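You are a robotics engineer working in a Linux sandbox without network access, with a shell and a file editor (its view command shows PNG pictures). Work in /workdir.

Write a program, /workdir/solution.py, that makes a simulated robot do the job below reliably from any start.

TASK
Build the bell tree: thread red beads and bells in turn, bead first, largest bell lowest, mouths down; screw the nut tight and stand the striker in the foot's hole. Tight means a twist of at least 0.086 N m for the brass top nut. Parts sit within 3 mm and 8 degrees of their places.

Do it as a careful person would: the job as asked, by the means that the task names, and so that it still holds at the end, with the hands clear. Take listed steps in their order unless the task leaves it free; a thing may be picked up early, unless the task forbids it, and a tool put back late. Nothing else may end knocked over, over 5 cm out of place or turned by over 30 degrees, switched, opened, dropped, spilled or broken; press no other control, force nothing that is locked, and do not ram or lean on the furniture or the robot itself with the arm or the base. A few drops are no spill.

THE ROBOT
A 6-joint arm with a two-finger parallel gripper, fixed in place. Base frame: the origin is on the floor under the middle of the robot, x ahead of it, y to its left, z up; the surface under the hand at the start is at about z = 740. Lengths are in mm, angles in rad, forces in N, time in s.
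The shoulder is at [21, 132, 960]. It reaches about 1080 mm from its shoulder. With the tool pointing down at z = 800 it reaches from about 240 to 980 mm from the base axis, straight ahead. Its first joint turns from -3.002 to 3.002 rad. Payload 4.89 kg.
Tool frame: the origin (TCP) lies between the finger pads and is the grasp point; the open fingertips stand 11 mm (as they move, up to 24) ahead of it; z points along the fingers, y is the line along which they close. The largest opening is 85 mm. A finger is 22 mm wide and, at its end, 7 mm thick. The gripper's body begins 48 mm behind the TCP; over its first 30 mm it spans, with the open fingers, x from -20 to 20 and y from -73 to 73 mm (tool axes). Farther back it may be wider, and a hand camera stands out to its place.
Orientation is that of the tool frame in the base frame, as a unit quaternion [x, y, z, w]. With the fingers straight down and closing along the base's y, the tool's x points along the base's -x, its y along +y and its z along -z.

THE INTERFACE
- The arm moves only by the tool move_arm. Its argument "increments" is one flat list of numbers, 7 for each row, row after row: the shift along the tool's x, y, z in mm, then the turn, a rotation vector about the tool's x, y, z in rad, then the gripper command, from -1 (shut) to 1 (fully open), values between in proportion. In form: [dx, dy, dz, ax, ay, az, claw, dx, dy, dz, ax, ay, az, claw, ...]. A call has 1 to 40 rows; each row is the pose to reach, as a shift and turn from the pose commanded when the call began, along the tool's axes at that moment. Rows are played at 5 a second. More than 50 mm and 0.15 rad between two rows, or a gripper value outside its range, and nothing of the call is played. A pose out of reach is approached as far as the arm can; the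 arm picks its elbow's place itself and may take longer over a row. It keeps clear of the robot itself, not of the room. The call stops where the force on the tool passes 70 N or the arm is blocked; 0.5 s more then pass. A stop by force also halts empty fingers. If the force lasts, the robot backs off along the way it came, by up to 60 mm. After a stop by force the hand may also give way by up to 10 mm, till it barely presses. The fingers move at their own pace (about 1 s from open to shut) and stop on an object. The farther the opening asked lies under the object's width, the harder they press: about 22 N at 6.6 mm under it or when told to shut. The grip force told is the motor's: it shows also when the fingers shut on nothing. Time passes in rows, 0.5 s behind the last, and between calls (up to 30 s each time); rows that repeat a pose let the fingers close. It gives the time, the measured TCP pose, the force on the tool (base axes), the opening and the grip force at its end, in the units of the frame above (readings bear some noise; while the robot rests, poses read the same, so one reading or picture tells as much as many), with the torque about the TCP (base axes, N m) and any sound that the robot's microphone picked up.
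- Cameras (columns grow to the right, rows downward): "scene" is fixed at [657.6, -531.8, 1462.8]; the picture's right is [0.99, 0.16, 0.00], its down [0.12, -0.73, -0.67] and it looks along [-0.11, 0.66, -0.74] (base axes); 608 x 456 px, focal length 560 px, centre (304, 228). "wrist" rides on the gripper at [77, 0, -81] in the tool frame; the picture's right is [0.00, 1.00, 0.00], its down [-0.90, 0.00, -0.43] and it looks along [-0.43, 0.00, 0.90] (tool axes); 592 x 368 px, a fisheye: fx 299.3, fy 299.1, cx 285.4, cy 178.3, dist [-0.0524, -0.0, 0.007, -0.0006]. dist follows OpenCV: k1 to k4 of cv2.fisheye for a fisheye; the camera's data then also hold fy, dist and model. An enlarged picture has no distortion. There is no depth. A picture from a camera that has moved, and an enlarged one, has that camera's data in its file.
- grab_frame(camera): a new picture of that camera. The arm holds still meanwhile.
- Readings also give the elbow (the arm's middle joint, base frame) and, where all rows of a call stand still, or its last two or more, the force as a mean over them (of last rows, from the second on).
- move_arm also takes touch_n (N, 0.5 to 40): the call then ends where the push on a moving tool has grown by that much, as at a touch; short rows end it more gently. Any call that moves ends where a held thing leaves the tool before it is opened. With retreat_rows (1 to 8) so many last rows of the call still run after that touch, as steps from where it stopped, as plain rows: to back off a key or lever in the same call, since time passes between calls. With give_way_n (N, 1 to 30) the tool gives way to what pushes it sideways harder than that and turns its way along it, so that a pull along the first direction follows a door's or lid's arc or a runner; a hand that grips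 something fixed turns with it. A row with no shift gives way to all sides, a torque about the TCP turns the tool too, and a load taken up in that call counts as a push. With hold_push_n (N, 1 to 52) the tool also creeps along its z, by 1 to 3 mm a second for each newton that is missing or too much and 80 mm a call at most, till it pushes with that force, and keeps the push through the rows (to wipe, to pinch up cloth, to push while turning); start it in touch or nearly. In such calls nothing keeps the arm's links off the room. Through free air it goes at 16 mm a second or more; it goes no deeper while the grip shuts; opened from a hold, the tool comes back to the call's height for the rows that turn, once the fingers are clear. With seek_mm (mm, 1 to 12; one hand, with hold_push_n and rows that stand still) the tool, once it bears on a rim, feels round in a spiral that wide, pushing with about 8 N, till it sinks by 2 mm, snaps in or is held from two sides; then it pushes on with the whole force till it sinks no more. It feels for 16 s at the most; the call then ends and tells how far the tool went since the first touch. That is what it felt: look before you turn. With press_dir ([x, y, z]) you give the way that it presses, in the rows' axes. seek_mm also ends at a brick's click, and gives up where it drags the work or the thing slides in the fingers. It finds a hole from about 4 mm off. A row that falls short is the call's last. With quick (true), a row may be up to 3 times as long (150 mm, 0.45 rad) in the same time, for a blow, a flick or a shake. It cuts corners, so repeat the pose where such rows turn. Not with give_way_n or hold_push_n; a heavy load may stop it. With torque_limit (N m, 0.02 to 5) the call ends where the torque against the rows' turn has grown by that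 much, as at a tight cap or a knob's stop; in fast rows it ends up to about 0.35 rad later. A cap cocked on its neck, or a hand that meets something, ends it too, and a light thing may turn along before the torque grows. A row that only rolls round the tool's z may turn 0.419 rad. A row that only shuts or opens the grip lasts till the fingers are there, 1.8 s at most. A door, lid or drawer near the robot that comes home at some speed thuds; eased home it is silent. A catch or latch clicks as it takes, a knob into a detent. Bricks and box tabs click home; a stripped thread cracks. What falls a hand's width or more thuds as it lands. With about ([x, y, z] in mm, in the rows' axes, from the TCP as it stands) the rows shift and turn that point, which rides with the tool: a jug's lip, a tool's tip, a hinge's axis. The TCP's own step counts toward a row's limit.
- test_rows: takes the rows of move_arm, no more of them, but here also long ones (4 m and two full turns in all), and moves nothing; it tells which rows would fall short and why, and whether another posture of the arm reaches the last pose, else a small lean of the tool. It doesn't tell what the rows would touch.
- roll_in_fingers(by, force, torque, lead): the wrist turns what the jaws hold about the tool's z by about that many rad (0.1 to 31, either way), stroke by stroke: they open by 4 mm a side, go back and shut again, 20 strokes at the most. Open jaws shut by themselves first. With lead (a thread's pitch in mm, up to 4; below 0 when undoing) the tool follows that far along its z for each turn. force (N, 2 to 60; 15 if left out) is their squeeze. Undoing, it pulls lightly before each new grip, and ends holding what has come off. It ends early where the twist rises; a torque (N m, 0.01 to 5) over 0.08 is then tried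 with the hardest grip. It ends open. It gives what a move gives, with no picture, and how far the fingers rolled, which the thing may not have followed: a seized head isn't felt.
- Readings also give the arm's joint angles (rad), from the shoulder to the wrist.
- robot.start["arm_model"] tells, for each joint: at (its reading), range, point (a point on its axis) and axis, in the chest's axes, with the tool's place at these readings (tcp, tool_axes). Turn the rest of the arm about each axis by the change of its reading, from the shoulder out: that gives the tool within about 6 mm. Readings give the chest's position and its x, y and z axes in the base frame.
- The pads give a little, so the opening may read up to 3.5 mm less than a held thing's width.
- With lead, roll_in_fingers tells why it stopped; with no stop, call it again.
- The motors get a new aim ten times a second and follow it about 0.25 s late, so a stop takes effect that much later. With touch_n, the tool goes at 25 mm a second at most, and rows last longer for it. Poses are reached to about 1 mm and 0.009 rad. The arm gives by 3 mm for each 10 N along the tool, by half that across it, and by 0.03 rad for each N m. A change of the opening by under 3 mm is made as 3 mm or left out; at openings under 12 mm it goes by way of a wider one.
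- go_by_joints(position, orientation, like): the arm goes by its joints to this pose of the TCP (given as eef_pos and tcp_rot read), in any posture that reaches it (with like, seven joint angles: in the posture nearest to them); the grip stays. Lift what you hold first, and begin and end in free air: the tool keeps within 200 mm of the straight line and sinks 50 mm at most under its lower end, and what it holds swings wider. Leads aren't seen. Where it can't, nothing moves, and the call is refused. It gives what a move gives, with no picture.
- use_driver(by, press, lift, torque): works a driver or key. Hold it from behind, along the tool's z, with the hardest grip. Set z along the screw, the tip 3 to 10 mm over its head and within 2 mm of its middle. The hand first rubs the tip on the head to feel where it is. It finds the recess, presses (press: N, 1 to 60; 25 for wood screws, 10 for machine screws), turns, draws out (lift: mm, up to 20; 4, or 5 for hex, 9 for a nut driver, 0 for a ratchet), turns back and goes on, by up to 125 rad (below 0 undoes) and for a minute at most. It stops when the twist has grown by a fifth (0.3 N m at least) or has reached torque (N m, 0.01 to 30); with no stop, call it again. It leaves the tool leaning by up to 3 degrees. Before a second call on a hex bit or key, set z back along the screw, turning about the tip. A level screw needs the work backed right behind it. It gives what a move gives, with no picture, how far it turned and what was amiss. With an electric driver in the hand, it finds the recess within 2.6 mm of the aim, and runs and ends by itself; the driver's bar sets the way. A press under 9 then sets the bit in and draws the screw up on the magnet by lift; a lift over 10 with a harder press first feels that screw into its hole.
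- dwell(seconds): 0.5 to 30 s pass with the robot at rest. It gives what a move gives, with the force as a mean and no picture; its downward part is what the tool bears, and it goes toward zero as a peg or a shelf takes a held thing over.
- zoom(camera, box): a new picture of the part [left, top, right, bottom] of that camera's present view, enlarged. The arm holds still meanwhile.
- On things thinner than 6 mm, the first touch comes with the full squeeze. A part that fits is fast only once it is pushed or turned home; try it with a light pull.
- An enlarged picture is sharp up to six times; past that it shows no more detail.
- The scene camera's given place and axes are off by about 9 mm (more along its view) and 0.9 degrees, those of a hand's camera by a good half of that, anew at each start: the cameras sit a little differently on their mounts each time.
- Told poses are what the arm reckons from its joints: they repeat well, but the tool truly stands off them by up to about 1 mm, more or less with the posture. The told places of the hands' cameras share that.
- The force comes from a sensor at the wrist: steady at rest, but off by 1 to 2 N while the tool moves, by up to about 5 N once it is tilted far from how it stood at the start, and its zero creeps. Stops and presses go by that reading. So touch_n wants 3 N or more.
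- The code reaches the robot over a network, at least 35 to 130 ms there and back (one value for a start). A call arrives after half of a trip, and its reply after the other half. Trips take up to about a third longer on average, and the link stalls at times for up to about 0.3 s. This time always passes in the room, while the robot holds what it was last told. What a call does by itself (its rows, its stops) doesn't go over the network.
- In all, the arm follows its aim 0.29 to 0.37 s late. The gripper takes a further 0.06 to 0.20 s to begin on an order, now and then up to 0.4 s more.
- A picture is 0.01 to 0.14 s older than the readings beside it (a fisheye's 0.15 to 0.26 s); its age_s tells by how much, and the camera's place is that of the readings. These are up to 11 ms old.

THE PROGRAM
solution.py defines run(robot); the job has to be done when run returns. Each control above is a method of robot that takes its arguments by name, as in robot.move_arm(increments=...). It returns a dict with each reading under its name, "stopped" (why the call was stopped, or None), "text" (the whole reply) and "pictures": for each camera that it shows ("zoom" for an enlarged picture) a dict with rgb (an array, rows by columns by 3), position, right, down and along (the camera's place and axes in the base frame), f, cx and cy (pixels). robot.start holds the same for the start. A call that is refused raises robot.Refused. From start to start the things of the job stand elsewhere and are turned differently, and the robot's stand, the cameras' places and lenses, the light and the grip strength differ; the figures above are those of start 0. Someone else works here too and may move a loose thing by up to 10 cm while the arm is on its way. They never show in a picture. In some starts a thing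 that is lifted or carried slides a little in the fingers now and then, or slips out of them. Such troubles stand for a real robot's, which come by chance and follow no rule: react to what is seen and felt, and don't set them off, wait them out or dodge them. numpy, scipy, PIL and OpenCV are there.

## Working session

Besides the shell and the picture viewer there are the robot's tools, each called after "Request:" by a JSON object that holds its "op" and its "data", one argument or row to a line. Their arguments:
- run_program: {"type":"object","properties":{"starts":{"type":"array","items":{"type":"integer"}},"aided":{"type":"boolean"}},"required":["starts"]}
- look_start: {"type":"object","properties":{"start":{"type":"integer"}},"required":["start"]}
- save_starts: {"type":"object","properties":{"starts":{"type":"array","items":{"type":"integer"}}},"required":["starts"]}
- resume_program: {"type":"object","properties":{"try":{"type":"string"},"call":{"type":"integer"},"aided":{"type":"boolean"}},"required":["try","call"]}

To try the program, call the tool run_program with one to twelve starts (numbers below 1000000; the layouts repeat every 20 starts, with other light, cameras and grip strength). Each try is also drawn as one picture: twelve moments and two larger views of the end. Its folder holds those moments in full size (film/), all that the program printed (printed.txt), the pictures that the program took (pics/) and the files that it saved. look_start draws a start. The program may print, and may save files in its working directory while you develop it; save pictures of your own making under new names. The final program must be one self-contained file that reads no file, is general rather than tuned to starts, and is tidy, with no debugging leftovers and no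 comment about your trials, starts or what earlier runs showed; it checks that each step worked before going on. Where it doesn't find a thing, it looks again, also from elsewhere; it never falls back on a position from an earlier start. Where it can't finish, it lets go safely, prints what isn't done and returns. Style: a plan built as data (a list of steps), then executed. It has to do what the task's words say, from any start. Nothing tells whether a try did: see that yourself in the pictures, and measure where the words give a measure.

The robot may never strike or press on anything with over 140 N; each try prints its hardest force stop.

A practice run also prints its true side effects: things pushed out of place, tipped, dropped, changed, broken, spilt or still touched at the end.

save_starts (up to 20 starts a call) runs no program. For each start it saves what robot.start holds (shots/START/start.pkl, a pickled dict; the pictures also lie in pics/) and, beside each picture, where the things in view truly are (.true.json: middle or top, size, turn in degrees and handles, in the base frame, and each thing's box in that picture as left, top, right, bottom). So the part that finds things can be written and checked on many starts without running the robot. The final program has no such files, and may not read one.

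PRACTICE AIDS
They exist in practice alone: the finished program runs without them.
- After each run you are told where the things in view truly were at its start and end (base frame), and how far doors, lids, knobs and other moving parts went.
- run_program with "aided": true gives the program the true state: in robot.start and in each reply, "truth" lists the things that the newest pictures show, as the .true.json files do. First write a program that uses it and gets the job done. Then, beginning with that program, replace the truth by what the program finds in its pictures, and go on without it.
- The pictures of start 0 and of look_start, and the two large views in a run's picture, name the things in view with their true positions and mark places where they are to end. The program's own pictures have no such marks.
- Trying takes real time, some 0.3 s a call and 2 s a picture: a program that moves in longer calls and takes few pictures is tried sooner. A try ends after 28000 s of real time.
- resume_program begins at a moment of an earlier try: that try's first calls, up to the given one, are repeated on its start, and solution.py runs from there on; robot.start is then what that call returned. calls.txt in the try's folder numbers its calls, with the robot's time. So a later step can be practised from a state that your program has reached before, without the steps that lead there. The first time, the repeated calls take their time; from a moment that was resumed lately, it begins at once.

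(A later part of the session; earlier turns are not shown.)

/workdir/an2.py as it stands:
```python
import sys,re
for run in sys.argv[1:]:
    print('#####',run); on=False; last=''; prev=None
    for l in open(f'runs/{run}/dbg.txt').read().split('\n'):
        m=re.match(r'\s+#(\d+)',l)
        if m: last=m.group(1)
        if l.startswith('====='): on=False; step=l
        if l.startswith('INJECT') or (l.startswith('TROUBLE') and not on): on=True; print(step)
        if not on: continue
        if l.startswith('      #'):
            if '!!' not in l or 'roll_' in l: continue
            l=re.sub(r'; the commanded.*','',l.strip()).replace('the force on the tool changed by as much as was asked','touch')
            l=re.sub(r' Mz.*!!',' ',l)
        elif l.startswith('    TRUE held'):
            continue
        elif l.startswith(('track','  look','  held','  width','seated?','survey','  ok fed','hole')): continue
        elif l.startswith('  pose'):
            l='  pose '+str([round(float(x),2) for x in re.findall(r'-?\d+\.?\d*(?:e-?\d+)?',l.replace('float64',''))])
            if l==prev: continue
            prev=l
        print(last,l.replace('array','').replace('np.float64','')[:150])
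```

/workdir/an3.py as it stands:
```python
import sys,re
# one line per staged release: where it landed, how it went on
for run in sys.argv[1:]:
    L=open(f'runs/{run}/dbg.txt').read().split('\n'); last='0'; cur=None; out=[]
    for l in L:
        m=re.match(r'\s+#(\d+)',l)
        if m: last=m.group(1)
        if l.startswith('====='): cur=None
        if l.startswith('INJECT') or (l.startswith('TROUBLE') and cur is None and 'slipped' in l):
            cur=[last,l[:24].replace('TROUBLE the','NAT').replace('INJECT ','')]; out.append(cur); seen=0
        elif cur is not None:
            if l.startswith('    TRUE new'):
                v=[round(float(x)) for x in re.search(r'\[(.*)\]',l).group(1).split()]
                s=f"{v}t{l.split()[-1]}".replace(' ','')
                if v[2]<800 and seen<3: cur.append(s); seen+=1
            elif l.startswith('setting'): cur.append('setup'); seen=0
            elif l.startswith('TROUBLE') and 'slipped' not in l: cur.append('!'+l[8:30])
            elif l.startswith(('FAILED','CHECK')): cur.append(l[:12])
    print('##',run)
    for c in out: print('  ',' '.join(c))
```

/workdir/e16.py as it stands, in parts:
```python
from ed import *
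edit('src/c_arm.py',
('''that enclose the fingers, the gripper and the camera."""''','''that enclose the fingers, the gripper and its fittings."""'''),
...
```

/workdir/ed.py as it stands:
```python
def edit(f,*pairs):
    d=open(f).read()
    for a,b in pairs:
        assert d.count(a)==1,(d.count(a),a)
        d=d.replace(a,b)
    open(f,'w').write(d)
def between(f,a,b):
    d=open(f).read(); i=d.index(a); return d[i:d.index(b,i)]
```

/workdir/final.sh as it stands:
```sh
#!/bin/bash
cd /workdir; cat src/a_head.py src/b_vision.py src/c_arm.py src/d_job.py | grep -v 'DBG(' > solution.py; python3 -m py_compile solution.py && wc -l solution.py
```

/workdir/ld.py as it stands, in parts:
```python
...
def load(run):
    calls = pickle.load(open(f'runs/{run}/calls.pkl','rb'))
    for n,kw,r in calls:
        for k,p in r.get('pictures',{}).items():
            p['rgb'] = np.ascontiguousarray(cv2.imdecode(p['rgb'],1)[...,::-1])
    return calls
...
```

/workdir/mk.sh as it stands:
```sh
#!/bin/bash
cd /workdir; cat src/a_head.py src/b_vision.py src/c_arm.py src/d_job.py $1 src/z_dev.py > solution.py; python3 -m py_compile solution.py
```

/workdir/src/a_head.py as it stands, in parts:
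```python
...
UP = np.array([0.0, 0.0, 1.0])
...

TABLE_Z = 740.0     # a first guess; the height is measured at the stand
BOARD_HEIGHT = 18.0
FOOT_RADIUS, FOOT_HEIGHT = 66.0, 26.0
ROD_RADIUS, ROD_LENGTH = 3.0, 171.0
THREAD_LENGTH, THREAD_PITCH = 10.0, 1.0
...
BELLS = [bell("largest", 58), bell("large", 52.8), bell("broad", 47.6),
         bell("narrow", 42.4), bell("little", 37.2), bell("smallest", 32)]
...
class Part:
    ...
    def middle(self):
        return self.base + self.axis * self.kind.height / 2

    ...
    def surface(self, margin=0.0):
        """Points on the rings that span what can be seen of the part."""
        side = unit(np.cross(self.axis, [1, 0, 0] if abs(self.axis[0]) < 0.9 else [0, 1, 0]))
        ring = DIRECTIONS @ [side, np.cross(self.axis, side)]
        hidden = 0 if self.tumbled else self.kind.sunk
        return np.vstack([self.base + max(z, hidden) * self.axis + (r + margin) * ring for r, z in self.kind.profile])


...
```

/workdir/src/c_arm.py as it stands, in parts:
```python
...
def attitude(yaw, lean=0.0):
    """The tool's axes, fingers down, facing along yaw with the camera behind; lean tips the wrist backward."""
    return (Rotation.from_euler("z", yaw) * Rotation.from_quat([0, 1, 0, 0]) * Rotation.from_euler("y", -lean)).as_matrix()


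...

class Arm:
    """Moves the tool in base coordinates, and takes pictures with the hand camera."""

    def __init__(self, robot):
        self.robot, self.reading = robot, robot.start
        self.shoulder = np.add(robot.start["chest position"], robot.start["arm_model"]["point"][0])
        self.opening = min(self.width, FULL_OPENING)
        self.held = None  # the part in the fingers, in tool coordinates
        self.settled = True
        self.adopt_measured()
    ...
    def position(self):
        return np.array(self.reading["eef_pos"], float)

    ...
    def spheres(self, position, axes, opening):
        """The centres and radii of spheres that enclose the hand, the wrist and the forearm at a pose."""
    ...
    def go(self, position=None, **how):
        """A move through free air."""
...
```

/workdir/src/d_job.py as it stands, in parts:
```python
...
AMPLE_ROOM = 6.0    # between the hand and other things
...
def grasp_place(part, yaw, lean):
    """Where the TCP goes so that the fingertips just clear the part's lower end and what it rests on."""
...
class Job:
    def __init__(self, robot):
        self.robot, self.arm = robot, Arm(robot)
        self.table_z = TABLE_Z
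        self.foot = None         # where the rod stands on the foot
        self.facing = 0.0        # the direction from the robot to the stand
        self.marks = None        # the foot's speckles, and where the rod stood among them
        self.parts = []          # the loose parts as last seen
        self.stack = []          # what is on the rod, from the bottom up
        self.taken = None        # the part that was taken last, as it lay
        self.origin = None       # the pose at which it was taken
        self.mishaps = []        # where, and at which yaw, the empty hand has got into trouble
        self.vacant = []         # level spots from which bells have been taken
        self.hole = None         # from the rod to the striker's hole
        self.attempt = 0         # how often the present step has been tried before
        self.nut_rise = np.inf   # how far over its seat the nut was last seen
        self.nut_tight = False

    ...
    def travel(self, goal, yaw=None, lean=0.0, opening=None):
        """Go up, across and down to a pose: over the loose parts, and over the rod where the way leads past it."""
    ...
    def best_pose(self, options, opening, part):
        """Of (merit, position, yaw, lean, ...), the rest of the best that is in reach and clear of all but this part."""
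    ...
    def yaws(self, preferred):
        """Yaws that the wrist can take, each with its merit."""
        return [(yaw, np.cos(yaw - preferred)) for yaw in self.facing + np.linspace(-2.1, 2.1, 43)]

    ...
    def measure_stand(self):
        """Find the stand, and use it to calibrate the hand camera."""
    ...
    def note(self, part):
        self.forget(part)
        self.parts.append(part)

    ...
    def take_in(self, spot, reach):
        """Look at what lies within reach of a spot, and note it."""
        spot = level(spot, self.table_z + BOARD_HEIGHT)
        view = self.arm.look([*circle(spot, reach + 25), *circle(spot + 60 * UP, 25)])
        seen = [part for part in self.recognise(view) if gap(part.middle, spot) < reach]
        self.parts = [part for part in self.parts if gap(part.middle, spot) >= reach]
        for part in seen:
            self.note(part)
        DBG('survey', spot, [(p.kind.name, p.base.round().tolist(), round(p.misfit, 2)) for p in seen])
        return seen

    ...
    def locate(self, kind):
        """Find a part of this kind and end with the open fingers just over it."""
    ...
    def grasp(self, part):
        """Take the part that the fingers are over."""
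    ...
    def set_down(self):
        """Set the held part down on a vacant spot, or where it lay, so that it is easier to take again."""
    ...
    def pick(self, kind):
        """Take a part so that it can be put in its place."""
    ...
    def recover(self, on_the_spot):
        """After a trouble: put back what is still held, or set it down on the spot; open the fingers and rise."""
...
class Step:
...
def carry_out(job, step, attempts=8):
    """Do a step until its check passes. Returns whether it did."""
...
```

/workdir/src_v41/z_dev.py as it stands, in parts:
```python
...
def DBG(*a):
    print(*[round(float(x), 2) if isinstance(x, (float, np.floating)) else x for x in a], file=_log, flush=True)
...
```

Request:
{"op": "run_program", "data": {
  "starts": [77,78,70,80,81,82,83],
  "aided": true
}}

```text
start 77: the program ran to its end; ended at 1150 s after 763 calls; force stops 0; side effects: none; picture: runs/027_start77/film.png
truly, at the start (base frame, mm): bell tree stand middle [694.0, 122.0, 838.0], turned -91.0 degrees; red spacer bead middle [707.0, -30.0, 768.0], turned -95.0 degrees; largest chime bell middle [719.0, 355.0, 768.0], turned -92.0 degrees; red spacer bead middle [701.0, -95.0, 768.0], turned -95.0 degrees; large chime bell middle [803.0, 262.0, 768.0], turned -92.0 degrees; red spacer bead middle [695.0, -160.0, 768.0], turned -95.0 degrees; broad chime bell middle [627.0, 269.0, 768.0], turned -92.0 degrees; red spacer bead middle [642.0, -24.0, 768.0], turned -95.0 degrees; narrow chime bell middle [806.0, 351.0, 768.0], turned -92.0 degrees; red spacer bead middle [636.0, -89.0, 768.0], turned -95.0 degrees; little chime bell middle [631.0, 359.0, 768.0], turned -92.0 degrees; red spacer bead middle [630.0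, -154.0, 768.0], turned -95.0 degrees; smallest chime bell middle [715.0, 265.0, 768.0], turned -92.0 degrees; wooden striker middle [764.0, -146.0, 791.0], turned -95.0 degrees; brass top nut middle [773.0, -56.0, 767.0], turned -95.0 degrees
truly, at the end (base frame, mm): bell tree stand middle [693.0, 121.0, 838.0], turned -91.0 degrees; largest chime bell middle [693.0, 121.0, 783.0], turned -87.0 degrees; large chime bell middle [693.0, 121.0, 810.0], turned 19.0 degrees; broad chime bell middle [693.0, 121.0, 837.0], turned -89.0 degrees; narrow chime bell middle [694.0, 121.0, 864.0], turned -91.0 degrees; little chime bell middle [693.0, 121.0, 891.0], turned -93.0 degrees; smallest chime bell middle [693.0, 121.0, 917.0], turned -95.0 degrees; wooden striker middle [694.0, 71.0, 794.0], turned -44.0 degrees; brass top nut middle [693.0, 121.0, 936.0], turned -135.0 degrees; bell board middle [717.0, 310.0, 749.0], turned -92.0 degrees; bead board middle [703.0, -95.0, 752.0], turned -95.0 degrees
truly, parts that move: large keepsake box lid turns from 0 (shut) to 102 (open) degrees: 102 at the start, 102 to 102 on the way, 102 at the end
While trying to thread the large bell: the large bell slipped out of the fingers.
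While trying to thread the large bell: the fingers met something.
While trying to thread the bead: the bead slipped out of the fingers.
While trying to thread the broad bell: the broad bell slipped out of the fingers.
While trying to thread the bead: the bead slipped out of the fingers.
While trying to thread the bead: a move was stopped in row 24: the force on the tool changed by as much as was asked; the commanded pose now lies on the row's line, as far along as the tool got.
built

start 78: the program ran to its end; ended at 1749 s after 1111 calls; force stops 0; side effects: none; picture: runs/027_start78/film.png
truly, at the start (base frame, mm): bell tree stand middle [694.0, 20.0, 838.0], turned -83.0 degrees; red spacer bead middle [698.0, -125.0, 768.0], turned -90.0 degrees; largest chime bell middle [708.0, 250.0, 768.0], turned -90.0 degrees; red spacer bead middle [698.0, -190.0, 768.0], turned -90.0 degrees; large chime bell middle [796.0, 160.0, 768.0], turned -90.0 degrees; red spacer bead middle [698.0, -255.0, 768.0], turned -90.0 degrees; broad chime bell middle [620.0, 160.0, 768.0], turned -90.0 degrees; red spacer bead middle [633.0, -125.0, 768.0], turned -90.0 degrees; narrow chime bell middle [796.0, 250.0, 768.0], turned -90.0 degrees; red spacer bead middle [633.0, -190.0, 768.0], turned -90.0 degrees; little chime bell middle [620.0, 250.0, 768.0], turned -90.0 degrees; red spacer bead middle [633.0, -255.0, 768.0], turned -90.0 degrees; smallest chime bell middle [708.0, 160.0, 768.0], turned -90.0 degrees; wooden striker middle [766.0, -235.0, 791.0], turned -90.0 degrees; brass top nut middle [766.0, -145.0, 767.0], turned -90.0 degrees; bell board middle [708.0, 205.0, 749.0], turned -90.0 degrees
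truly, at the end (base frame, mm): bell tree stand middle [694.0, 20.0, 838.0], turned -83.0 degrees; largest chime bell middle [694.0, 20.0, 783.0], turned -91.0 degrees; large chime bell middle [694.0, 20.0, 810.0], turned -99.0 degrees; red spacer bead middle [698.0, -254.0, 768.0], turned -90.0 degrees; broad chime bell middle [709.0, 245.0, 768.0], turned -102.0 degrees; red spacer bead middle [1028.0, 16.0, 749.0], turned 88.0 degrees; narrow chime bell middle [796.0, 250.0, 768.0], turned -90.0 degrees; red spacer bead middle [694.0, 20.0, 830.0], turned -128.0 degrees; little chime bell middle [620.0, 250.0, 768.0], turned -90.0 degrees; red spacer bead middle [633.0, -254.0, 768.0], turned -90.0 degrees; smallest chime bell middle [708.0, 160.0, 768.0], turned -90.0 degrees; wooden striker middle [766.0, -234.0, 791.0], turned -90.0 degrees; brass top nut middle [766.0, -144.0, 767.0], turned -90.0 degrees; bell board middle [708.0, 205.0, 749.0], turned -90.0 degrees; blue printed napkin middle [540.0, 602.0, 756.0], its own corners [[443.0, 528.0, 741.0], [445.0, 621.0, 741.0], [608.0, 611.0, 740.0], [562.0, 522.0, 753.0]], 26% lying open
While trying to thread the bead: the bead slipped out of the fingers.
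While trying to thread the large bell: the large bell slipped out of the fingers.
While trying to thread the bead: the bead slipped out of the fingers.
While trying to thread the broad bell: the broad bell slipped out of the fingers.
While trying to thread the broad bell: the broad bell doesn't stay upright.
While trying to thread the broad bell: the broad bell doesn't stay upright.
While trying to thread the broad bell: the broad bell doesn't stay upright.
While trying to thread the broad bell: the broad bell doesn't stay upright.
While trying to thread the broad bell: the broad bell doesn't stay upright.
FAILED thread the broad bell

start 70: the program ran to its end; ended at 1063 s after 679 calls; force stops 0; side effects: none; picture: runs/027_start70/film.png
truly, at the start (base frame, mm): bell tree stand middle [633.0, -38.0, 838.0], turned -89.0 degrees; red spacer bead middle [609.0, -178.0, 768.0], turned -96.0 degrees; largest chime bell middle [616.0, 197.0, 768.0], turned -89.0 degrees; red spacer bead middle [602.0, -243.0, 768.0], turned -96.0 degrees; large chime bell middle [705.0, 108.0, 768.0], turned -89.0 degrees; red spacer bead middle [596.0, -308.0, 768.0], turned -96.0 degrees; broad chime bell middle [529.0, 106.0, 768.0], turned -89.0 degrees; red spacer bead middle [544.0, -172.0, 768.0], turned -96.0 degrees; narrow chime bell middle [704.0, 198.0, 768.0], turned -89.0 degrees; red spacer bead middle [538.0, -237.0, 768.0], turned -96.0 degrees; little chime bell middle [528.0, 196.0, 768.0], turned -89.0 degrees; red spacer bead middle [532.0, -301.0, 768.0], turned -96.0 degrees; smallest chime bell middle [617.0, 107.0, 768.0], turned -89.0 degrees; wooden striker middle [666.0, -294.0, 791.0], turned -96.0 degrees; brass top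 nut middle [674.0, -205.0, 767.0], turned -96.0 degrees; bead board middle [602.0, -243.0, 752.0], turned -96.0 degrees
truly, at the end (base frame, mm): bell tree stand middle [633.0, -38.0, 838.0], turned -89.0 degrees; largest chime bell middle [633.0, -38.0, 783.0], turned -103.0 degrees; large chime bell middle [633.0, -38.0, 810.0], turned -111.0 degrees; broad chime bell middle [633.0, -38.0, 837.0], turned -105.0 degrees; narrow chime bell middle [633.0, -38.0, 864.0], turned -106.0 degrees; little chime bell middle [633.0, -38.0, 891.0], turned -110.0 degrees; smallest chime bell middle [633.0, -38.0, 917.0], turned 52.0 degrees; wooden striker middle [634.0, -88.0, 794.0], turned 2.0 degrees; brass top nut middle [633.0, -38.0, 936.0], turned 57.0 degrees; bell board middle [616.0, 152.0, 749.0], turned -89.0 degrees; bead board middle [602.0, -243.0, 752.0], turned -96.0 degrees
While trying to thread the large bell: the large bell slipped out of the fingers.
While trying to thread the smallest bell: the smallest bell slipped out of the fingers.
While trying to thread the smallest bell: the smallest bell slipped out of the fingers.
While trying to thread the smallest bell: the smallest bell slipped out of the fingers.
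built

start 80: the program ran to its end; ended at 1059 s after 717 calls; force stops 0; side effects: none; picture: runs/027_start80/film.png
truly, at the start (base frame, mm): bell tree stand middle [744.0, 72.0, 838.0], turned -94.0 degrees; red spacer bead middle [698.0, -75.0, 768.0], turned -90.0 degrees; largest chime bell middle [708.0, 300.0, 768.0], turned -90.0 degrees; red spacer bead middle [698.0, -140.0, 768.0], turned -90.0 degrees; large chime bell middle [796.0, 210.0, 768.0], turned -90.0 degrees; red spacer bead middle [698.0, -205.0, 768.0], turned -90.0 degrees; broad chime bell middle [620.0, 210.0, 768.0], turned -90.0 degrees; red spacer bead middle [633.0, -75.0, 768.0], turned -90.0 degrees; narrow chime bell middle [796.0, 300.0, 768.0], turned -90.0 degrees; red spacer bead middle [633.0, -140.0, 768.0], turned -90.0 degrees; little chime bell middle [620.0, 300.0, 768.0], turned -90.0 degrees; red spacer bead middle [633.0, -205.0, 768.0], turned -90.0 degrees; smallest chime bell middle [708.0, 210.0, 768.0], turned -90.0 degrees; wooden striker middle [766.0, -185.0, 791.0], turned -90.0 degrees; brass top nut middle [766.0, -95.0, 767.0], turned -90.0 degrees; bell board middle [708.0, 255.0, 749.0], turned -90.0 degrees
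truly, at the end (base frame, mm): bell tree stand middle [832.0, 56.0, 838.0], turned -97.0 degrees; largest chime bell middle [833.0, 56.0, 783.0], turned -93.0 degrees; large chime bell middle [832.0, 56.0, 810.0], turned -94.0 degrees; broad chime bell middle [833.0, 56.0, 837.0], turned -97.0 degrees; narrow chime bell middle [833.0, 56.0, 864.0], turned -94.0 degrees; little chime bell middle [833.0, 56.0, 891.0], turned -97.0 degrees; smallest chime bell middle [833.0, 56.0, 917.0], turned -98.0 degrees; wooden striker middle [826.0, 6.0, 794.0], turned -10.0 degrees; brass top nut middle [832.0, 56.0, 936.0], turned -140.0 degrees; bead board middle [698.0, -140.0, 752.0], turned -90.0 degrees; bell board middle [708.0, 255.0, 749.0], turned -90.0 degrees
While trying to find and measure the stand: the rod's tip isn't seen.
While trying to thread the bead: the bead slipped out of the fingers.
While trying to thread the bead: the bead slipped out of the fingers.
While trying to thread the broad bell: the broad bell slipped out of the fingers.
While trying to thread the bead: the fingers met something.
While trying to thread the little bell: the little bell slipped out of the fingers.
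While trying to thread the smallest bell: the smallest bell slipped out of the fingers.
built

start 81: the program ran to its end; ended at 875 s after 640 calls; force stops 0; side effects: none; picture: runs/027_start81/film.png
truly, at the start (base frame, mm): bell tree stand middle [571.0, 8.0, 838.0], turned -97.0 degrees; red spacer bead middle [598.0, -125.0, 768.0], turned -90.0 degrees; largest chime bell middle [589.0, 260.0, 768.0], turned -81.0 degrees; red spacer bead middle [598.0, -190.0, 768.0], turned -90.0 degrees; large chime bell middle [690.0, 184.0, 768.0], turned -81.0 degrees; red spacer bead middle [598.0, -255.0, 768.0], turned -90.0 degrees; broad chime bell middle [516.0, 158.0, 768.0], turned -81.0 degrees; red spacer bead middle [533.0, -125.0, 768.0], turned -90.0 degrees; narrow chime bell middle [676.0, 273.0, 768.0], turned -81.0 degrees; red spacer bead middle [533.0, -190.0, 768.0], turned -90.0 degrees; little chime bell middle [502.0, 247.0, 768.0], turned -81.0 degrees; red spacer bead middle [533.0, -255.0, 768.0], turned -90.0 degrees; smallest chime bell middle [603.0, 171.0, 768.0], turned -81.0 degrees; wooden striker middle [666.0, -235.0, 791.0], turned -90.0 degrees; brass top nut middle [666.0, -145.0, 767.0], turned -90.0 degrees; bead board middle [598.0, -190.0, 752.0], turned -90.0 degrees
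truly, at the end (base frame, mm): bell tree stand middle [571.0, 8.0, 838.0], turned -97.0 degrees; red spacer bead middle [600.0, -75.0, 749.0], turned 165.0 degrees; largest chime bell middle [571.0, 8.0, 783.0], turned -80.0 degrees; large chime bell middle [571.0, 9.0, 810.0], turned -81.0 degrees; broad chime bell middle [571.0, 9.0, 837.0], turned -163.0 degrees; narrow chime bell middle [571.0, 8.0, 863.0], turned -80.0 degrees; little chime bell middle [571.0, 8.0, 890.0], turned -80.0 degrees; smallest chime bell middle [605.0, 171.0, 768.0], turned -82.0 degrees; wooden striker middle [666.0, -235.0, 791.0], turned -90.0 degrees; brass top nut middle [666.0, -145.0, 767.0], turned -90.0 degrees; bead board middle [598.0, -190.0, 752.0], turned -90.0 degrees; bell board middle [596.0, 215.0, 749.0], turned -81.0 degrees
While trying to thread the bead: the bead slipped out of the fingers.
While trying to thread the broad bell: the broad bell slipped out of the fingers.
While trying to thread the broad bell: the broad bell slipped out of the fingers.
While trying to thread the narrow bell: the narrow bell slipped out of the fingers.
While trying to thread the little bell: the little bell slipped out of the fingers.
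While trying to thread the bead: the fingers met something.
While trying to thread the bead: the fingers met something.
While trying to thread the bead: the fingers met something.
While trying to thread the bead: the fingers met something.
While trying to thread the bead: the fingers met something.
While trying to thread the bead: the fingers met something.
FAILED thread the bead

start 82: the program ran to its end; ended at 1125 s after 738 calls; force stops 0; side effects: none; picture: runs/027_start82/film.png
truly, at the start (base frame, mm): bell tree stand middle [734.0, -42.0, 838.0], turned -97.0 degrees; red spacer bead middle [748.0, -175.0, 768.0], turned -90.0 degrees; largest chime bell middle [761.0, 196.0, 768.0], turned -94.0 degrees; red spacer bead middle [748.0, -240.0, 768.0], turned -90.0 degrees; large chime bell middle [843.0, 100.0, 768.0], turned -94.0 degrees; red spacer bead middle [748.0, -305.0, 768.0], turned -90.0 degrees; broad chime bell middle [667.0, 112.0, 768.0], turned -94.0 degrees; red spacer bead middle [683.0, -175.0, 768.0], turned -90.0 degrees; narrow chime bell middle [849.0, 190.0, 768.0], turned -94.0 degrees; red spacer bead middle [683.0, -240.0, 768.0], turned -90.0 degrees; little chime bell middle [673.0, 202.0, 768.0], turned -94.0 degrees; red spacer bead middle [683.0, -305.0, 768.0], turned -90.0 degrees; smallest chime bell middle [755.0, 106.0, 768.0], turned -94.0 degrees; wooden striker middle [816.0, -285.0, 791.0], turned -90.0 degrees; brass top nut middle [816.0, -195.0, 767.0], turned -90.0 degrees; blue printed napkin middle [591.0, 552.0, 756.0], its own corners [[493.0, 478.0, 741.0], [495.0, 571.0, 741.0], [658.0, 561.0, 740.0], [612.0, 472.0, 753.0]], 26% lying open
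truly, at the end (base frame, mm): bell tree stand middle [734.0, -42.0, 838.0], turned -97.0 degrees; largest chime bell middle [734.0, -42.0, 783.0], turned -96.0 degrees; large chime bell middle [735.0, -42.0, 810.0], turned -96.0 degrees; broad chime bell middle [734.0, -42.0, 837.0], turned -18.0 degrees; narrow chime bell middle [734.0, -42.0, 864.0], turned -98.0 degrees; little chime bell middle [734.0, -42.0, 891.0], turned -97.0 degrees; smallest chime bell middle [734.0, -42.0, 917.0], turned -96.0 degrees; wooden striker middle [728.0, -91.0, 794.0], turned 157.0 degrees; brass top nut middle [734.0, -42.0, 936.0], turned -117.0 degrees; bell board middle [758.0, 151.0, 749.0], turned -94.0 degrees; bead board middle [748.0, -240.0, 752.0], turned -90.0 degrees
truly, parts that move: large keepsake box lid turns from 0 (shut) to 102 (open) degrees: 102 at the start, 102 to 102 on the way, 102 at the end
While trying to thread the largest bell: the largest bell slipped out of the fingers.
While trying to thread the broad bell: the broad bell slipped out of the fingers.
While trying to thread the broad bell: the fingers met something.
While trying to thread the narrow bell: the narrow bell slipped out of the fingers.
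While trying to thread the bead: the bead slipped out of the fingers.
While trying to thread the little bell: the little bell slipped out of the fingers.
While trying to thread the bead: the bead slipped out of the fingers.
While trying to screw the nut tight: the nut slipped out of the fingers.
While trying to stand the striker in the foot's hole: the striker slipped out of the fingers.
built

start 83: the program ran to its end; ended at 1540 s after 911 calls; force stops 0; side effects: none; picture: runs/027_start83/film.png
truly, at the start (base frame, mm): bell tree stand middle [676.0, -2.0, 838.0], turned -90.0 degrees; red spacer bead middle [698.0, -125.0, 768.0], turned -90.0 degrees; largest chime bell middle [735.0, 246.0, 768.0], turned -95.0 degrees; red spacer bead middle [698.0, -190.0, 768.0], turned -90.0 degrees; large chime bell middle [814.0, 148.0, 768.0], turned -95.0 degrees; red spacer bead middle [698.0, -255.0, 768.0], turned -90.0 degrees; broad chime bell middle [639.0, 164.0, 768.0], turned -95.0 degrees; red spacer bead middle [633.0, -125.0, 768.0], turned -90.0 degrees; narrow chime bell middle [823.0, 238.0, 768.0], turned -95.0 degrees; red spacer bead middle [633.0, -190.0, 768.0], turned -90.0 degrees; little chime bell middle [648.0, 254.0, 768.0], turned -95.0 degrees; red spacer bead middle [633.0, -255.0, 768.0], turned -90.0 degrees; smallest chime bell middle [727.0, 156.0, 768.0], turned -95.0 degrees; wooden striker middle [766.0, -235.0, 791.0], turned -90.0 degrees; brass top nut middle [766.0, -145.0, 767.0], turned -90.0 degrees; bead board middle [698.0, -190.0, 752.0], turned -90.0 degrees
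truly, at the end (base frame, mm): bell tree stand middle [676.0, -2.0, 838.0], turned -90.0 degrees; largest chime bell middle [676.0, -1.0, 783.0], turned -100.0 degrees; red spacer bead middle [698.0, -190.0, 768.0], turned -90.0 degrees; large chime bell middle [735.0, 244.0, 768.0], turned -121.0 degrees; red spacer bead middle [698.0, -255.0, 768.0], turned -90.0 degrees; broad chime bell middle [639.0, 164.0, 768.0], turned -95.0 degrees; red spacer bead middle [676.0, -2.0, 803.0], turned -90.0 degrees; narrow chime bell middle [823.0, 238.0, 768.0], turned -95.0 degrees; red spacer bead middle [633.0, -190.0, 768.0], turned -90.0 degrees; little chime bell middle [648.0, 254.0, 768.0], turned -95.0 degrees; red spacer bead middle [633.0, -255.0, 768.0], turned -90.0 degrees; smallest chime bell middle [727.0, 156.0, 768.0], turned -95.0 degrees; wooden striker middle [766.0, -235.0, 791.0], turned -90.0 degrees; brass top nut middle [766.0, -145.0, 767.0], turned -90.0 degrees; bell board middle [731.0, 201.0, 749.0], turned -95.0 degrees; blue printed napkin middle [540.0, 602.0, 756.0], its own corners [[443.0, 528.0, 741.0], [445.0, 621.0, 741.0], [608.0, 611.0, 740.0], [562.0, 522.0, 753.0]], 26% lying open
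While trying to thread the large bell: the large bell slipped out of the fingers.
While trying to thread the large bell: the large bell doesn't stay upright.
While trying to thread the large bell: the large bell doesn't stay upright.
While trying to thread the large bell: the large bell doesn't stay upright.
While trying to thread the large bell: the large bell doesn't stay upright.
While trying to thread the large bell: the large bell doesn't stay upright.
FAILED thread the large bell
```

```bash
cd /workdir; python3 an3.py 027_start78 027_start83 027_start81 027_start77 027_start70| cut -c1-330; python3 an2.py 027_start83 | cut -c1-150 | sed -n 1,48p
```

```text
## 027_start78
   119 bead [995,46,754]t97 [1028,16,749]t90
   179 large bell [782,121,768]t0
   233 bead [710,-30,775]t90 setup [708,251,768]t0
   326 broad bell [732,-7,778]t156 setup [707,251,768]t180 setup setup setup setup !the broad bell doesn't setup [710,247,768]t180 setup setup setup setup !the broad bell doesn't setup setup setup [708,245,768]t180 setup setup !the broad bell doesn't setup setup setup setup setup !the broad bell doesn't setup setup setup setup s
## 027_start83
   145 large bell [771,37,751]t175 setup [735,245,768]t180 setup setup setup setup [732,241,768]t180 !the large bell doesn't setup setup setup setup setup !the large bell doesn't setup setup [737,240,768]t180 setup [737,236,768]t180 setup setup !the large bell doesn't setup setup setup setup setup !the large bell doesn't setup s
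## 027_start81
   59 bead [600,-75,749]t90 [571,9,776]t0
   238 broad bell [586,198,770]t161 [584,196,769]t166 setup [698,197,768]t0
   372 narrow bell [666,237,768]t0
   454 little bell
## 027_start77
   152 large bell [841,180,750]t0 !the fingers met someth
   244 bead [686,41,749]t90
   297 broad bell
   351 bead [857,-217,751]t116 [766,-148,791]t4 [843,-335,749]t90
## 027_start70
   158 large bell [697,81,768]t0
   409 smallest bell [677,-26,778]t128 [670,-19,778]t128 setup [679,-12,776]t180 setup [615,197,768]t180 setup [613,198,770]t128 setup [496,178,768]t0
##### 027_start83
===== thread the large bell
145 INJECT large bell
146 #146 move_ 192.9 [768.9, 87.6, 984.5] F [-0.3, 0.0, 0.1]  heard: thud
146     TRUE new large chime bell [771.  37. 751.] tilt 175
146 grip doubtful 63.6 0.0
147 TROUBLE the large bell slipped out of the fingers
169 examined large bell 4 (([769.92,  37.66, 751.17]), ([ 0.03,  0.02, -1.  ]), (740.933321262433), 0.22009374547187333)
169   pose [-2.0, 0.7, 6.0, -47.89]
176 setting upright -2.41 [0.67 0.   0.74]
176   pose [-2.1, 0.7, 6.0, -24.63]
176 set down [737.61 252.1  787.88] [733.49 245.05 757.58] 0.7
184 #184 move_ 255.4 [737.8, 251.6, 787.8] F [-0.2, 0.7, 2.4]  stopped in row 17: touch
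185     TRUE new large chime bell [735. 245. 768.] tilt 180
185   pose [0.0, 0.0, 6.0, 22.0]
193 not it largest bell [740.97 244.24 757.58] 0.77
206 examined large bell 4 (([733.7, 244.3, 768.6]), ([ 0.02, -0.01, -1.  ]), (758.4899462890606), 0.13411057334095527)
206   pose [0.3, 0.9, 6.0, -42.84]
212 setting upright -2.25 [ 0.78 -0.    0.63]
212   pose [0.3, 0.9, 6.0, -24.85]
212 set down [724.11 242.14 785.5 ] [733.49 245.05 757.58] 0.9
218 #218 move_ 318.0 [724.4, 242.1, 785.5] F [1.2, 0.0, 1.1]  stopped in row 18: touch
219   pose [0.0, 0.0, 6.0, 22.0]
227 not it largest bell [741.56 244.37 757.58] 0.79
240 examined large bell 4 (([734.06, 244.28, 768.96]), ([ 0., -0., -1.]), (758.9414701706706), 0.14073270561103252)
240   pose [0.1, 0.9, 6.0, -42.24]
246 setting upright -2.24 [ 0.78 -0.    0.62]
246   pose [0.1, 0.9, 6.0, -24.81]
246 set down [723.52 244.05 785.69] [733.49 245.05 757.58] 0.9
252 #252 move_ 378.0 [723.9, 244.1, 785.5] F [0.8, -0.2, 1.3]  stopped in row 18: touch
253   pose [0.0, 0.0, 6.0, 22.0]
261 not it largest bell [741.61 244.66 757.58] 0.83
274 examined large bell 4 (([734.37, 244.5 , 768.69]), ([ 0.01, -0.01, -1.  ]), (758.590192804352), 0.15795516863685866)
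274   pose [0.3, 0.9, 6.0, -42.69]
280 setting upright -2.25 [ 0.78 -0.    0.63]
280   pose [0.3, 0.9, 6.0, -24.86]
280 set down [724.41 242.24 785.98] [733.49 245.05 757.58] 0.9
286 #286 move_ 439.8 [724.7, 242.3, 786.0] F [0.5, -0.1, 1.1]  stopped in row 18: touch
287   pose [0.0, 0.0, 6.0, 22.0]
295 not it largest bell [741.68 245.08 757.58] 0.78
308 examined large bell 4 (([734.46, 244.79, 768.58]), ([ 0.02, -0.  , -1.  ]), (758.4397585204816), 0.14503709086314182)
308   pose [0.3, 0.9, 6.0, -43.03]
314 setting upright -2.26 [ 0.77 -0.    0.64]
314   pose [1.3, 0.1, 6.0, -24.88]
314 set down [735.14 250.98 796.2 ] [733.49 245.05 757.58] 0.1
319 #319 move_ 494.2 [735.3, 251.1, 797.0] F [0.1, 1.0, 0.3]  stopped in row 17: touch
320     TRUE new large chime bell [732. 241. 768.] tilt 180
320 TROUBLE the large bell doesn't stay upright
```

```bash
cd /workdir && python3 - <<'EOF'
import json,glob
for f in sorted(glob.glob('shots/[0-3]/pics/*scene*.true.json'))[:2]:
    d=json.load(open(f)); d=d if isinstance(d,list) else d.get('things',d)
    for t in d:
        if 'board' in t['name']: print(t)
EOF
python3 an2.py 027_start81 | cut -c1-150 | grep -E "pose|touch|examined" | tail -18; sed -n '/def best_pose/,/return best/p' src/d_job.py
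```

```text
{'name': 'bell board', 'centre': [708.0, 255.0, 749.0], 'size': [190.0, 270.0, 18.0], 'yaw': -90.0, 'tilt': 0, 'foot_top_z': [740.0, 758.0], 'box': [326, 139, 481, 229]}
{'name': 'bead board', 'centre': [598.0, -190.0, 752.0], 'size': [200.0, 220.0, 25.0], 'yaw': -90.0, 'tilt': 0, 'foot_top_z': [740.0, 765.0], 'box': [195, 298, 391, 456]}
276   pose [0.0, 0.0, 6.0, 22.0]
384   pose [0.9, 0.0, 6.0, 21.62]
388   pose [0.0, 0.0, 6.0, 22.0]
533 examined bead 4 (([600.13, -75.35, 749.03]), ([-0.25, -0.97, -0.02]), (739.91102631944), 0.21190593245314396)
533   pose [-0.6, 0.0, 3.43, -76.47]
537 #537 move_ 724.0 [604.0, -77.1, 779.9] F [-0.8, 0.3, 0.6]  stopped in row 10: touch
557 examined bead 4 (([600.09, -75.28, 748.55]), ([ 0.28,  0.96, -0.06]), (739.257634439329), 0.24107297887158108)
557   pose [0.3, -0.3, -2.63, -106.1]
561 #561 move_ 757.8 [608.2, -73.0, 784.0] F [0.0, -0.1, 0.4]  stopped in row 9: touch
581 examined bead 4 (([600.01, -75.37, 749.89]), ([0.24, 0.97, 0.08]), (740.510313914548), 0.2332987860639531)
581   pose [-1.82, -0.9, 4.22, -124.13]
586 #586 move_ 795.9 [597.4, -89.5, 774.8] F [-2.9, 2.3, 1.1]  stopped in row 10: touch
608 examined bead 4 (([600.13, -75.18, 748.83]), ([ 0.27,  0.96, -0.02]), (739.7174026012062), 0.20824950897406885)
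608   pose [-1.0, -0.3, 6.0, -174.99]
612 #612 move_ 836.7 [605.1, -82.3, 782.9] F [-0.6, 0.6, 1.2]  stopped in row 9: touch
632 examined bead 4 (([600.09, -75.38, 749.01]), ([-0.26, -0.97, -0.01]), (739.968040812883), 0.22367715086131856)
632   pose [-0.1, 0.0, -1.37, -221.44]
636 #636 move_ 872.4 [604.4, -76.2, 783.0] F [-0.3, 0.2, 0.7]  stopped in row 9: touch
    def best_pose(self, options, opening, part):
        """Of (merit, position, yaw, lean, ...), the rest of the best that is in reach and clear of all but this part."""
        others = [other for other in self.parts + self.stack if gap(other.middle, part.middle) > 12]
        columns = np.array([(*other.middle[:2], other.surface()[:, 2].max(), other.kind.radius) for other in others]
                           + [(*self.foot, FOOT_RADIUS), (*self.tip, ROD_RADIUS)])

        def room(position, yaw, lean):
            axes = attitude(yaw, lean)
            centres, radii = self.arm.spheres(position, axes, opening)
            apart = centres[:, None] - columns[:, :3]
            beside = np.hypot(apart[..., 0], apart[..., 1]) - columns[:, 3]
            distances = np.hypot(np.maximum(beside, 0), np.maximum(apart[..., 2], 0)).min(1) - radii
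            over_boards = (centres[:, 2] - radii)[radii > 20] - self.table_z - BOARD_HEIGHT
            strain = max(self.arm.strain(position + height * UP, axes) for height in (0, self.lean_z - position[2]))
            return min(*distances, *over_boards, AMPLE_ROOM) - 2 * strain

        best, top = None, -np.inf
        for merit, *pose in sorted(options, key=lambda option: -option[0]):
            if merit + AMPLE_ROOM <= top:
                break
            space = room(*pose[:3])
            score = merit + min(space, 5 * space)
            if space > -7 and score > top:
                best, top = pose, score
        DBG('  pose', best and (best[1] - self.facing, best[2], room(*best[:3]), top))
        if best is None:
            raise Trouble(f"there is no room for the hand at the {part.kind.name}")
        return best
```

```bash
cd /workdir && cat > e17.py <<'EOF'
from ed import *
edit('src/a_head.py',
("BOARD_HEIGHT = 18.0\n","BOARD_HEIGHT = 18.0\nBOARD_MARGIN = 68.0  # a board reaches at most this far beyond the parts on it\n"),
("TABLE_Z = 740.0     # a first","TABLE_Z = 740.0  # a first"))
edit('src/c_arm.py',
("class Arm:\n",'''def clearance(centres, radii, columns):
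    """The least distance between spheres and upright columns (x, y, top, radius)."""
    apart = centres[:, None] - columns[:, :3]
    beside = np.hypot(apart[..., 0], apart[..., 1]) - columns[:, 3]
    return (np.hypot(np.maximum(beside, 0), np.maximum(apart[..., 2], 0)).min(1) - radii).min()


class Arm:
'''))
edit('src/d_job.py',
(between('src/d_job.py',"        columns = np.array([(*other.middle","        best, top = None"),
"""        things = np.array([(*other.middle[:2], other.surface()[:, 2].max(), other.kind.radius) for other in others]
                          + [(*self.foot, FOOT_RADIUS), (*self.tip, ROD_RADIUS)])
        ground = np.array([(*spot[:2], self.table_z + BOARD_HEIGHT, BOARD_MARGIN) for spot in self.board_spots]
                          + [(0, 0, self.table_z, np.inf)])

        def room(position, yaw, lean):
            axes = attitude(yaw, lean)
            centres, radii = self.arm.spheres(position, axes, opening)
            bulky = radii > 20  # the fingers may come close to the ground
            least = min(clearance(centres, radii, things), clearance(centres[bulky], radii[bulky], ground), AMPLE_ROOM)
            strain = max(self.arm.strain(position + height * UP, axes) for height in (0, self.lean_z - position[2]))
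            return least - 2 * strain

"""),
("        self.stack = []   ","        self.board_spots = []    # wherever a loose part has been seen, there may be a board\n        self.stack = []   "),
("""            self.note(part)
        DBG('survey'""","""            self.note(part)
            self.board_spots.append(part.base)
        DBG('survey'"""),
)
EOF
python3 e17.py; sed -n 1,76p src/y_scen.py | head -50
```

```text
# ---- development scenarios
_BOARDS = {432.5: (708, 255, -90), 609.5: (731, 201, -95), 446.8: (591, 304, -94), 521.8: (598, 156, -93), 446.0: (708, 205, -90), 435.2: (608, 255, -90)}
_SCEN = {
    432.5: [(5, 'flip'), (0, 'flip'), (3, 'flip'), (4, 'flip')],
    609.5: [(4, 'flip'), (2, 'flip'), (5, 'flip'), (6, 'drop')],
    446.8: [(1, 'flip'), (5, 'flip'), (3, 'drop'), (4, 'drop')],
    521.8: [(0, 'foot'), (7, 'foot'), (7, 'drop'), (6, 'foot')],
    446.0: [(1, 'flip'), (7, 'drop'), (8, 'drop'), (2, 'edge')],
    435.2: [(0, 'drop'), (5, 'drop'), (2, 'drop'), (4, 'flip')],
}
def _inject(job, how, rng):
    arm = job.arm; kind = arm.held.kind
    DBG('INJECT', how, kind.name)
    ahead, left = heading(job.facing), heading(job.facing + np.pi / 2)
    hang = arm.held.base[2]
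    if how == 'edge':
        x, y, a = _BOARDS[job.robot.start['eef_pos'][0]]
        out = heading(np.radians(a - 90)); side = heading(np.radians(a))
        p = np.array([x, y, 0]) + out * (135 + rng.uniform(4, 12)) + side * rng.uniform(-20, 20)
        job.travel(level(p, 758 + hang + 6), job.facing)
    elif how == 'table':
        job.travel(level(job.foot - 200 * ahead, 740 + hang + 6), job.facing)
    elif how == 'foot':
        job.travel(level(job.foot + 58 * heading(job.facing + rng.uniform(0.5, 2.5)), 766 + hang + 130), job.facing + 1.57)
    elif how in ('lay', 'flip', 'small', 'layfoot'):
        p = level(job.foot - 200 * ahead + rng.uniform(-60, 60) * left, 740)
        if how == 'layfoot': p = level(job.foot - 52 * ahead, 766)
        if how in ('flip', 'small') and rng.random() < 0.7: p = job.vacant[-1]
        lean = -1.3 if how.startswith('lay') else -1.45
        options = []
        for yaw, merit in job.yaws(job.facing):
            place = p + 30 * UP
            c, r = arm.spheres(place, attitude(yaw, lean), 0)
            fall = max(765 - (c[:, 2] - r)[r > 20].min(), 0)
            options.append((-fall + rng.uniform(0, 3), place + fall * UP, yaw, lean))
        place, yaw, lean = job.best_pose(options, 60, job.taken)
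        DBG('stage', place)
        job.travel(place + 60 * UP, yaw, lean); arm.go(place)
    else:
        s = rng.uniform(0.2, 0.75)
        job.travel(level(arm.goal + s * (job.foot - arm.goal), job.clear_z - 30), job.facing)
    held = arm.held
    arm.held = None; arm.grip(arm.width + 16)
    if how in ('lay', 'flip', 'small', 'layfoot'):
        arm.go(arm.goal + 60 * UP); arm.go(lean=0.0)
    arm.held = held
    job.parts = [p for p in job.parts if p.kind is not BEAD]
    raise Trouble('injected slip')
```

```bash
cd /workdir && cat > src/y_flip.py <<'EOF'


# ---- development: turn bells over on purpose, with the program's own set-down, then have them threaded
_awk = awkwardness
def _flip(job, kind):
    global awkwardness
    awkwardness = lambda part: np.pi - np.arccos(np.clip(part.axis[2], -1, 1))
    try:
        part = job.locate(kind)
        options = [(m, grasp_place(part, yaw, lean), yaw, lean) for yaw, m in job.yaws(job.facing) for lean in (0.9,)]
        place, yaw, lean = job.best_pose(options, kind.grip_width + 20, part)
        job.travel(place + 50 * UP, yaw, lean, kind.grip_width + 20)
        job.grasp(part)
        job.set_down()
        DBG('INJECT', kind.name)
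    finally:
        awkwardness = _awk
def run(robot):
    job = Job(robot); rng = np.random.default_rng(int(robot.start['pictures']['scene']['rgb'].sum()))
    job.measure_stand()
    for i in rng.permutation(6)[:3]:
        kind = BELLS[i]; DBG('=====', kind.name)
        try: _flip(job, kind)
        except Trouble as t:
            DBG('staging failed', t); job.recover(False)
        job.stack = []
        def action():
            job.pick(kind); DBG('RIGHTED'); job.arm.go(job.arm.goal + 30 * UP); job.set_down(); job.parts = [p for p in job.parts]
        if not carry_out(job, Step(kind.name, action), 3): print('FAILED', kind.name); DBG('FAILED')
    print('done')
EOF
./mk.sh src/y_flip.py
```

```text
(no output)
```

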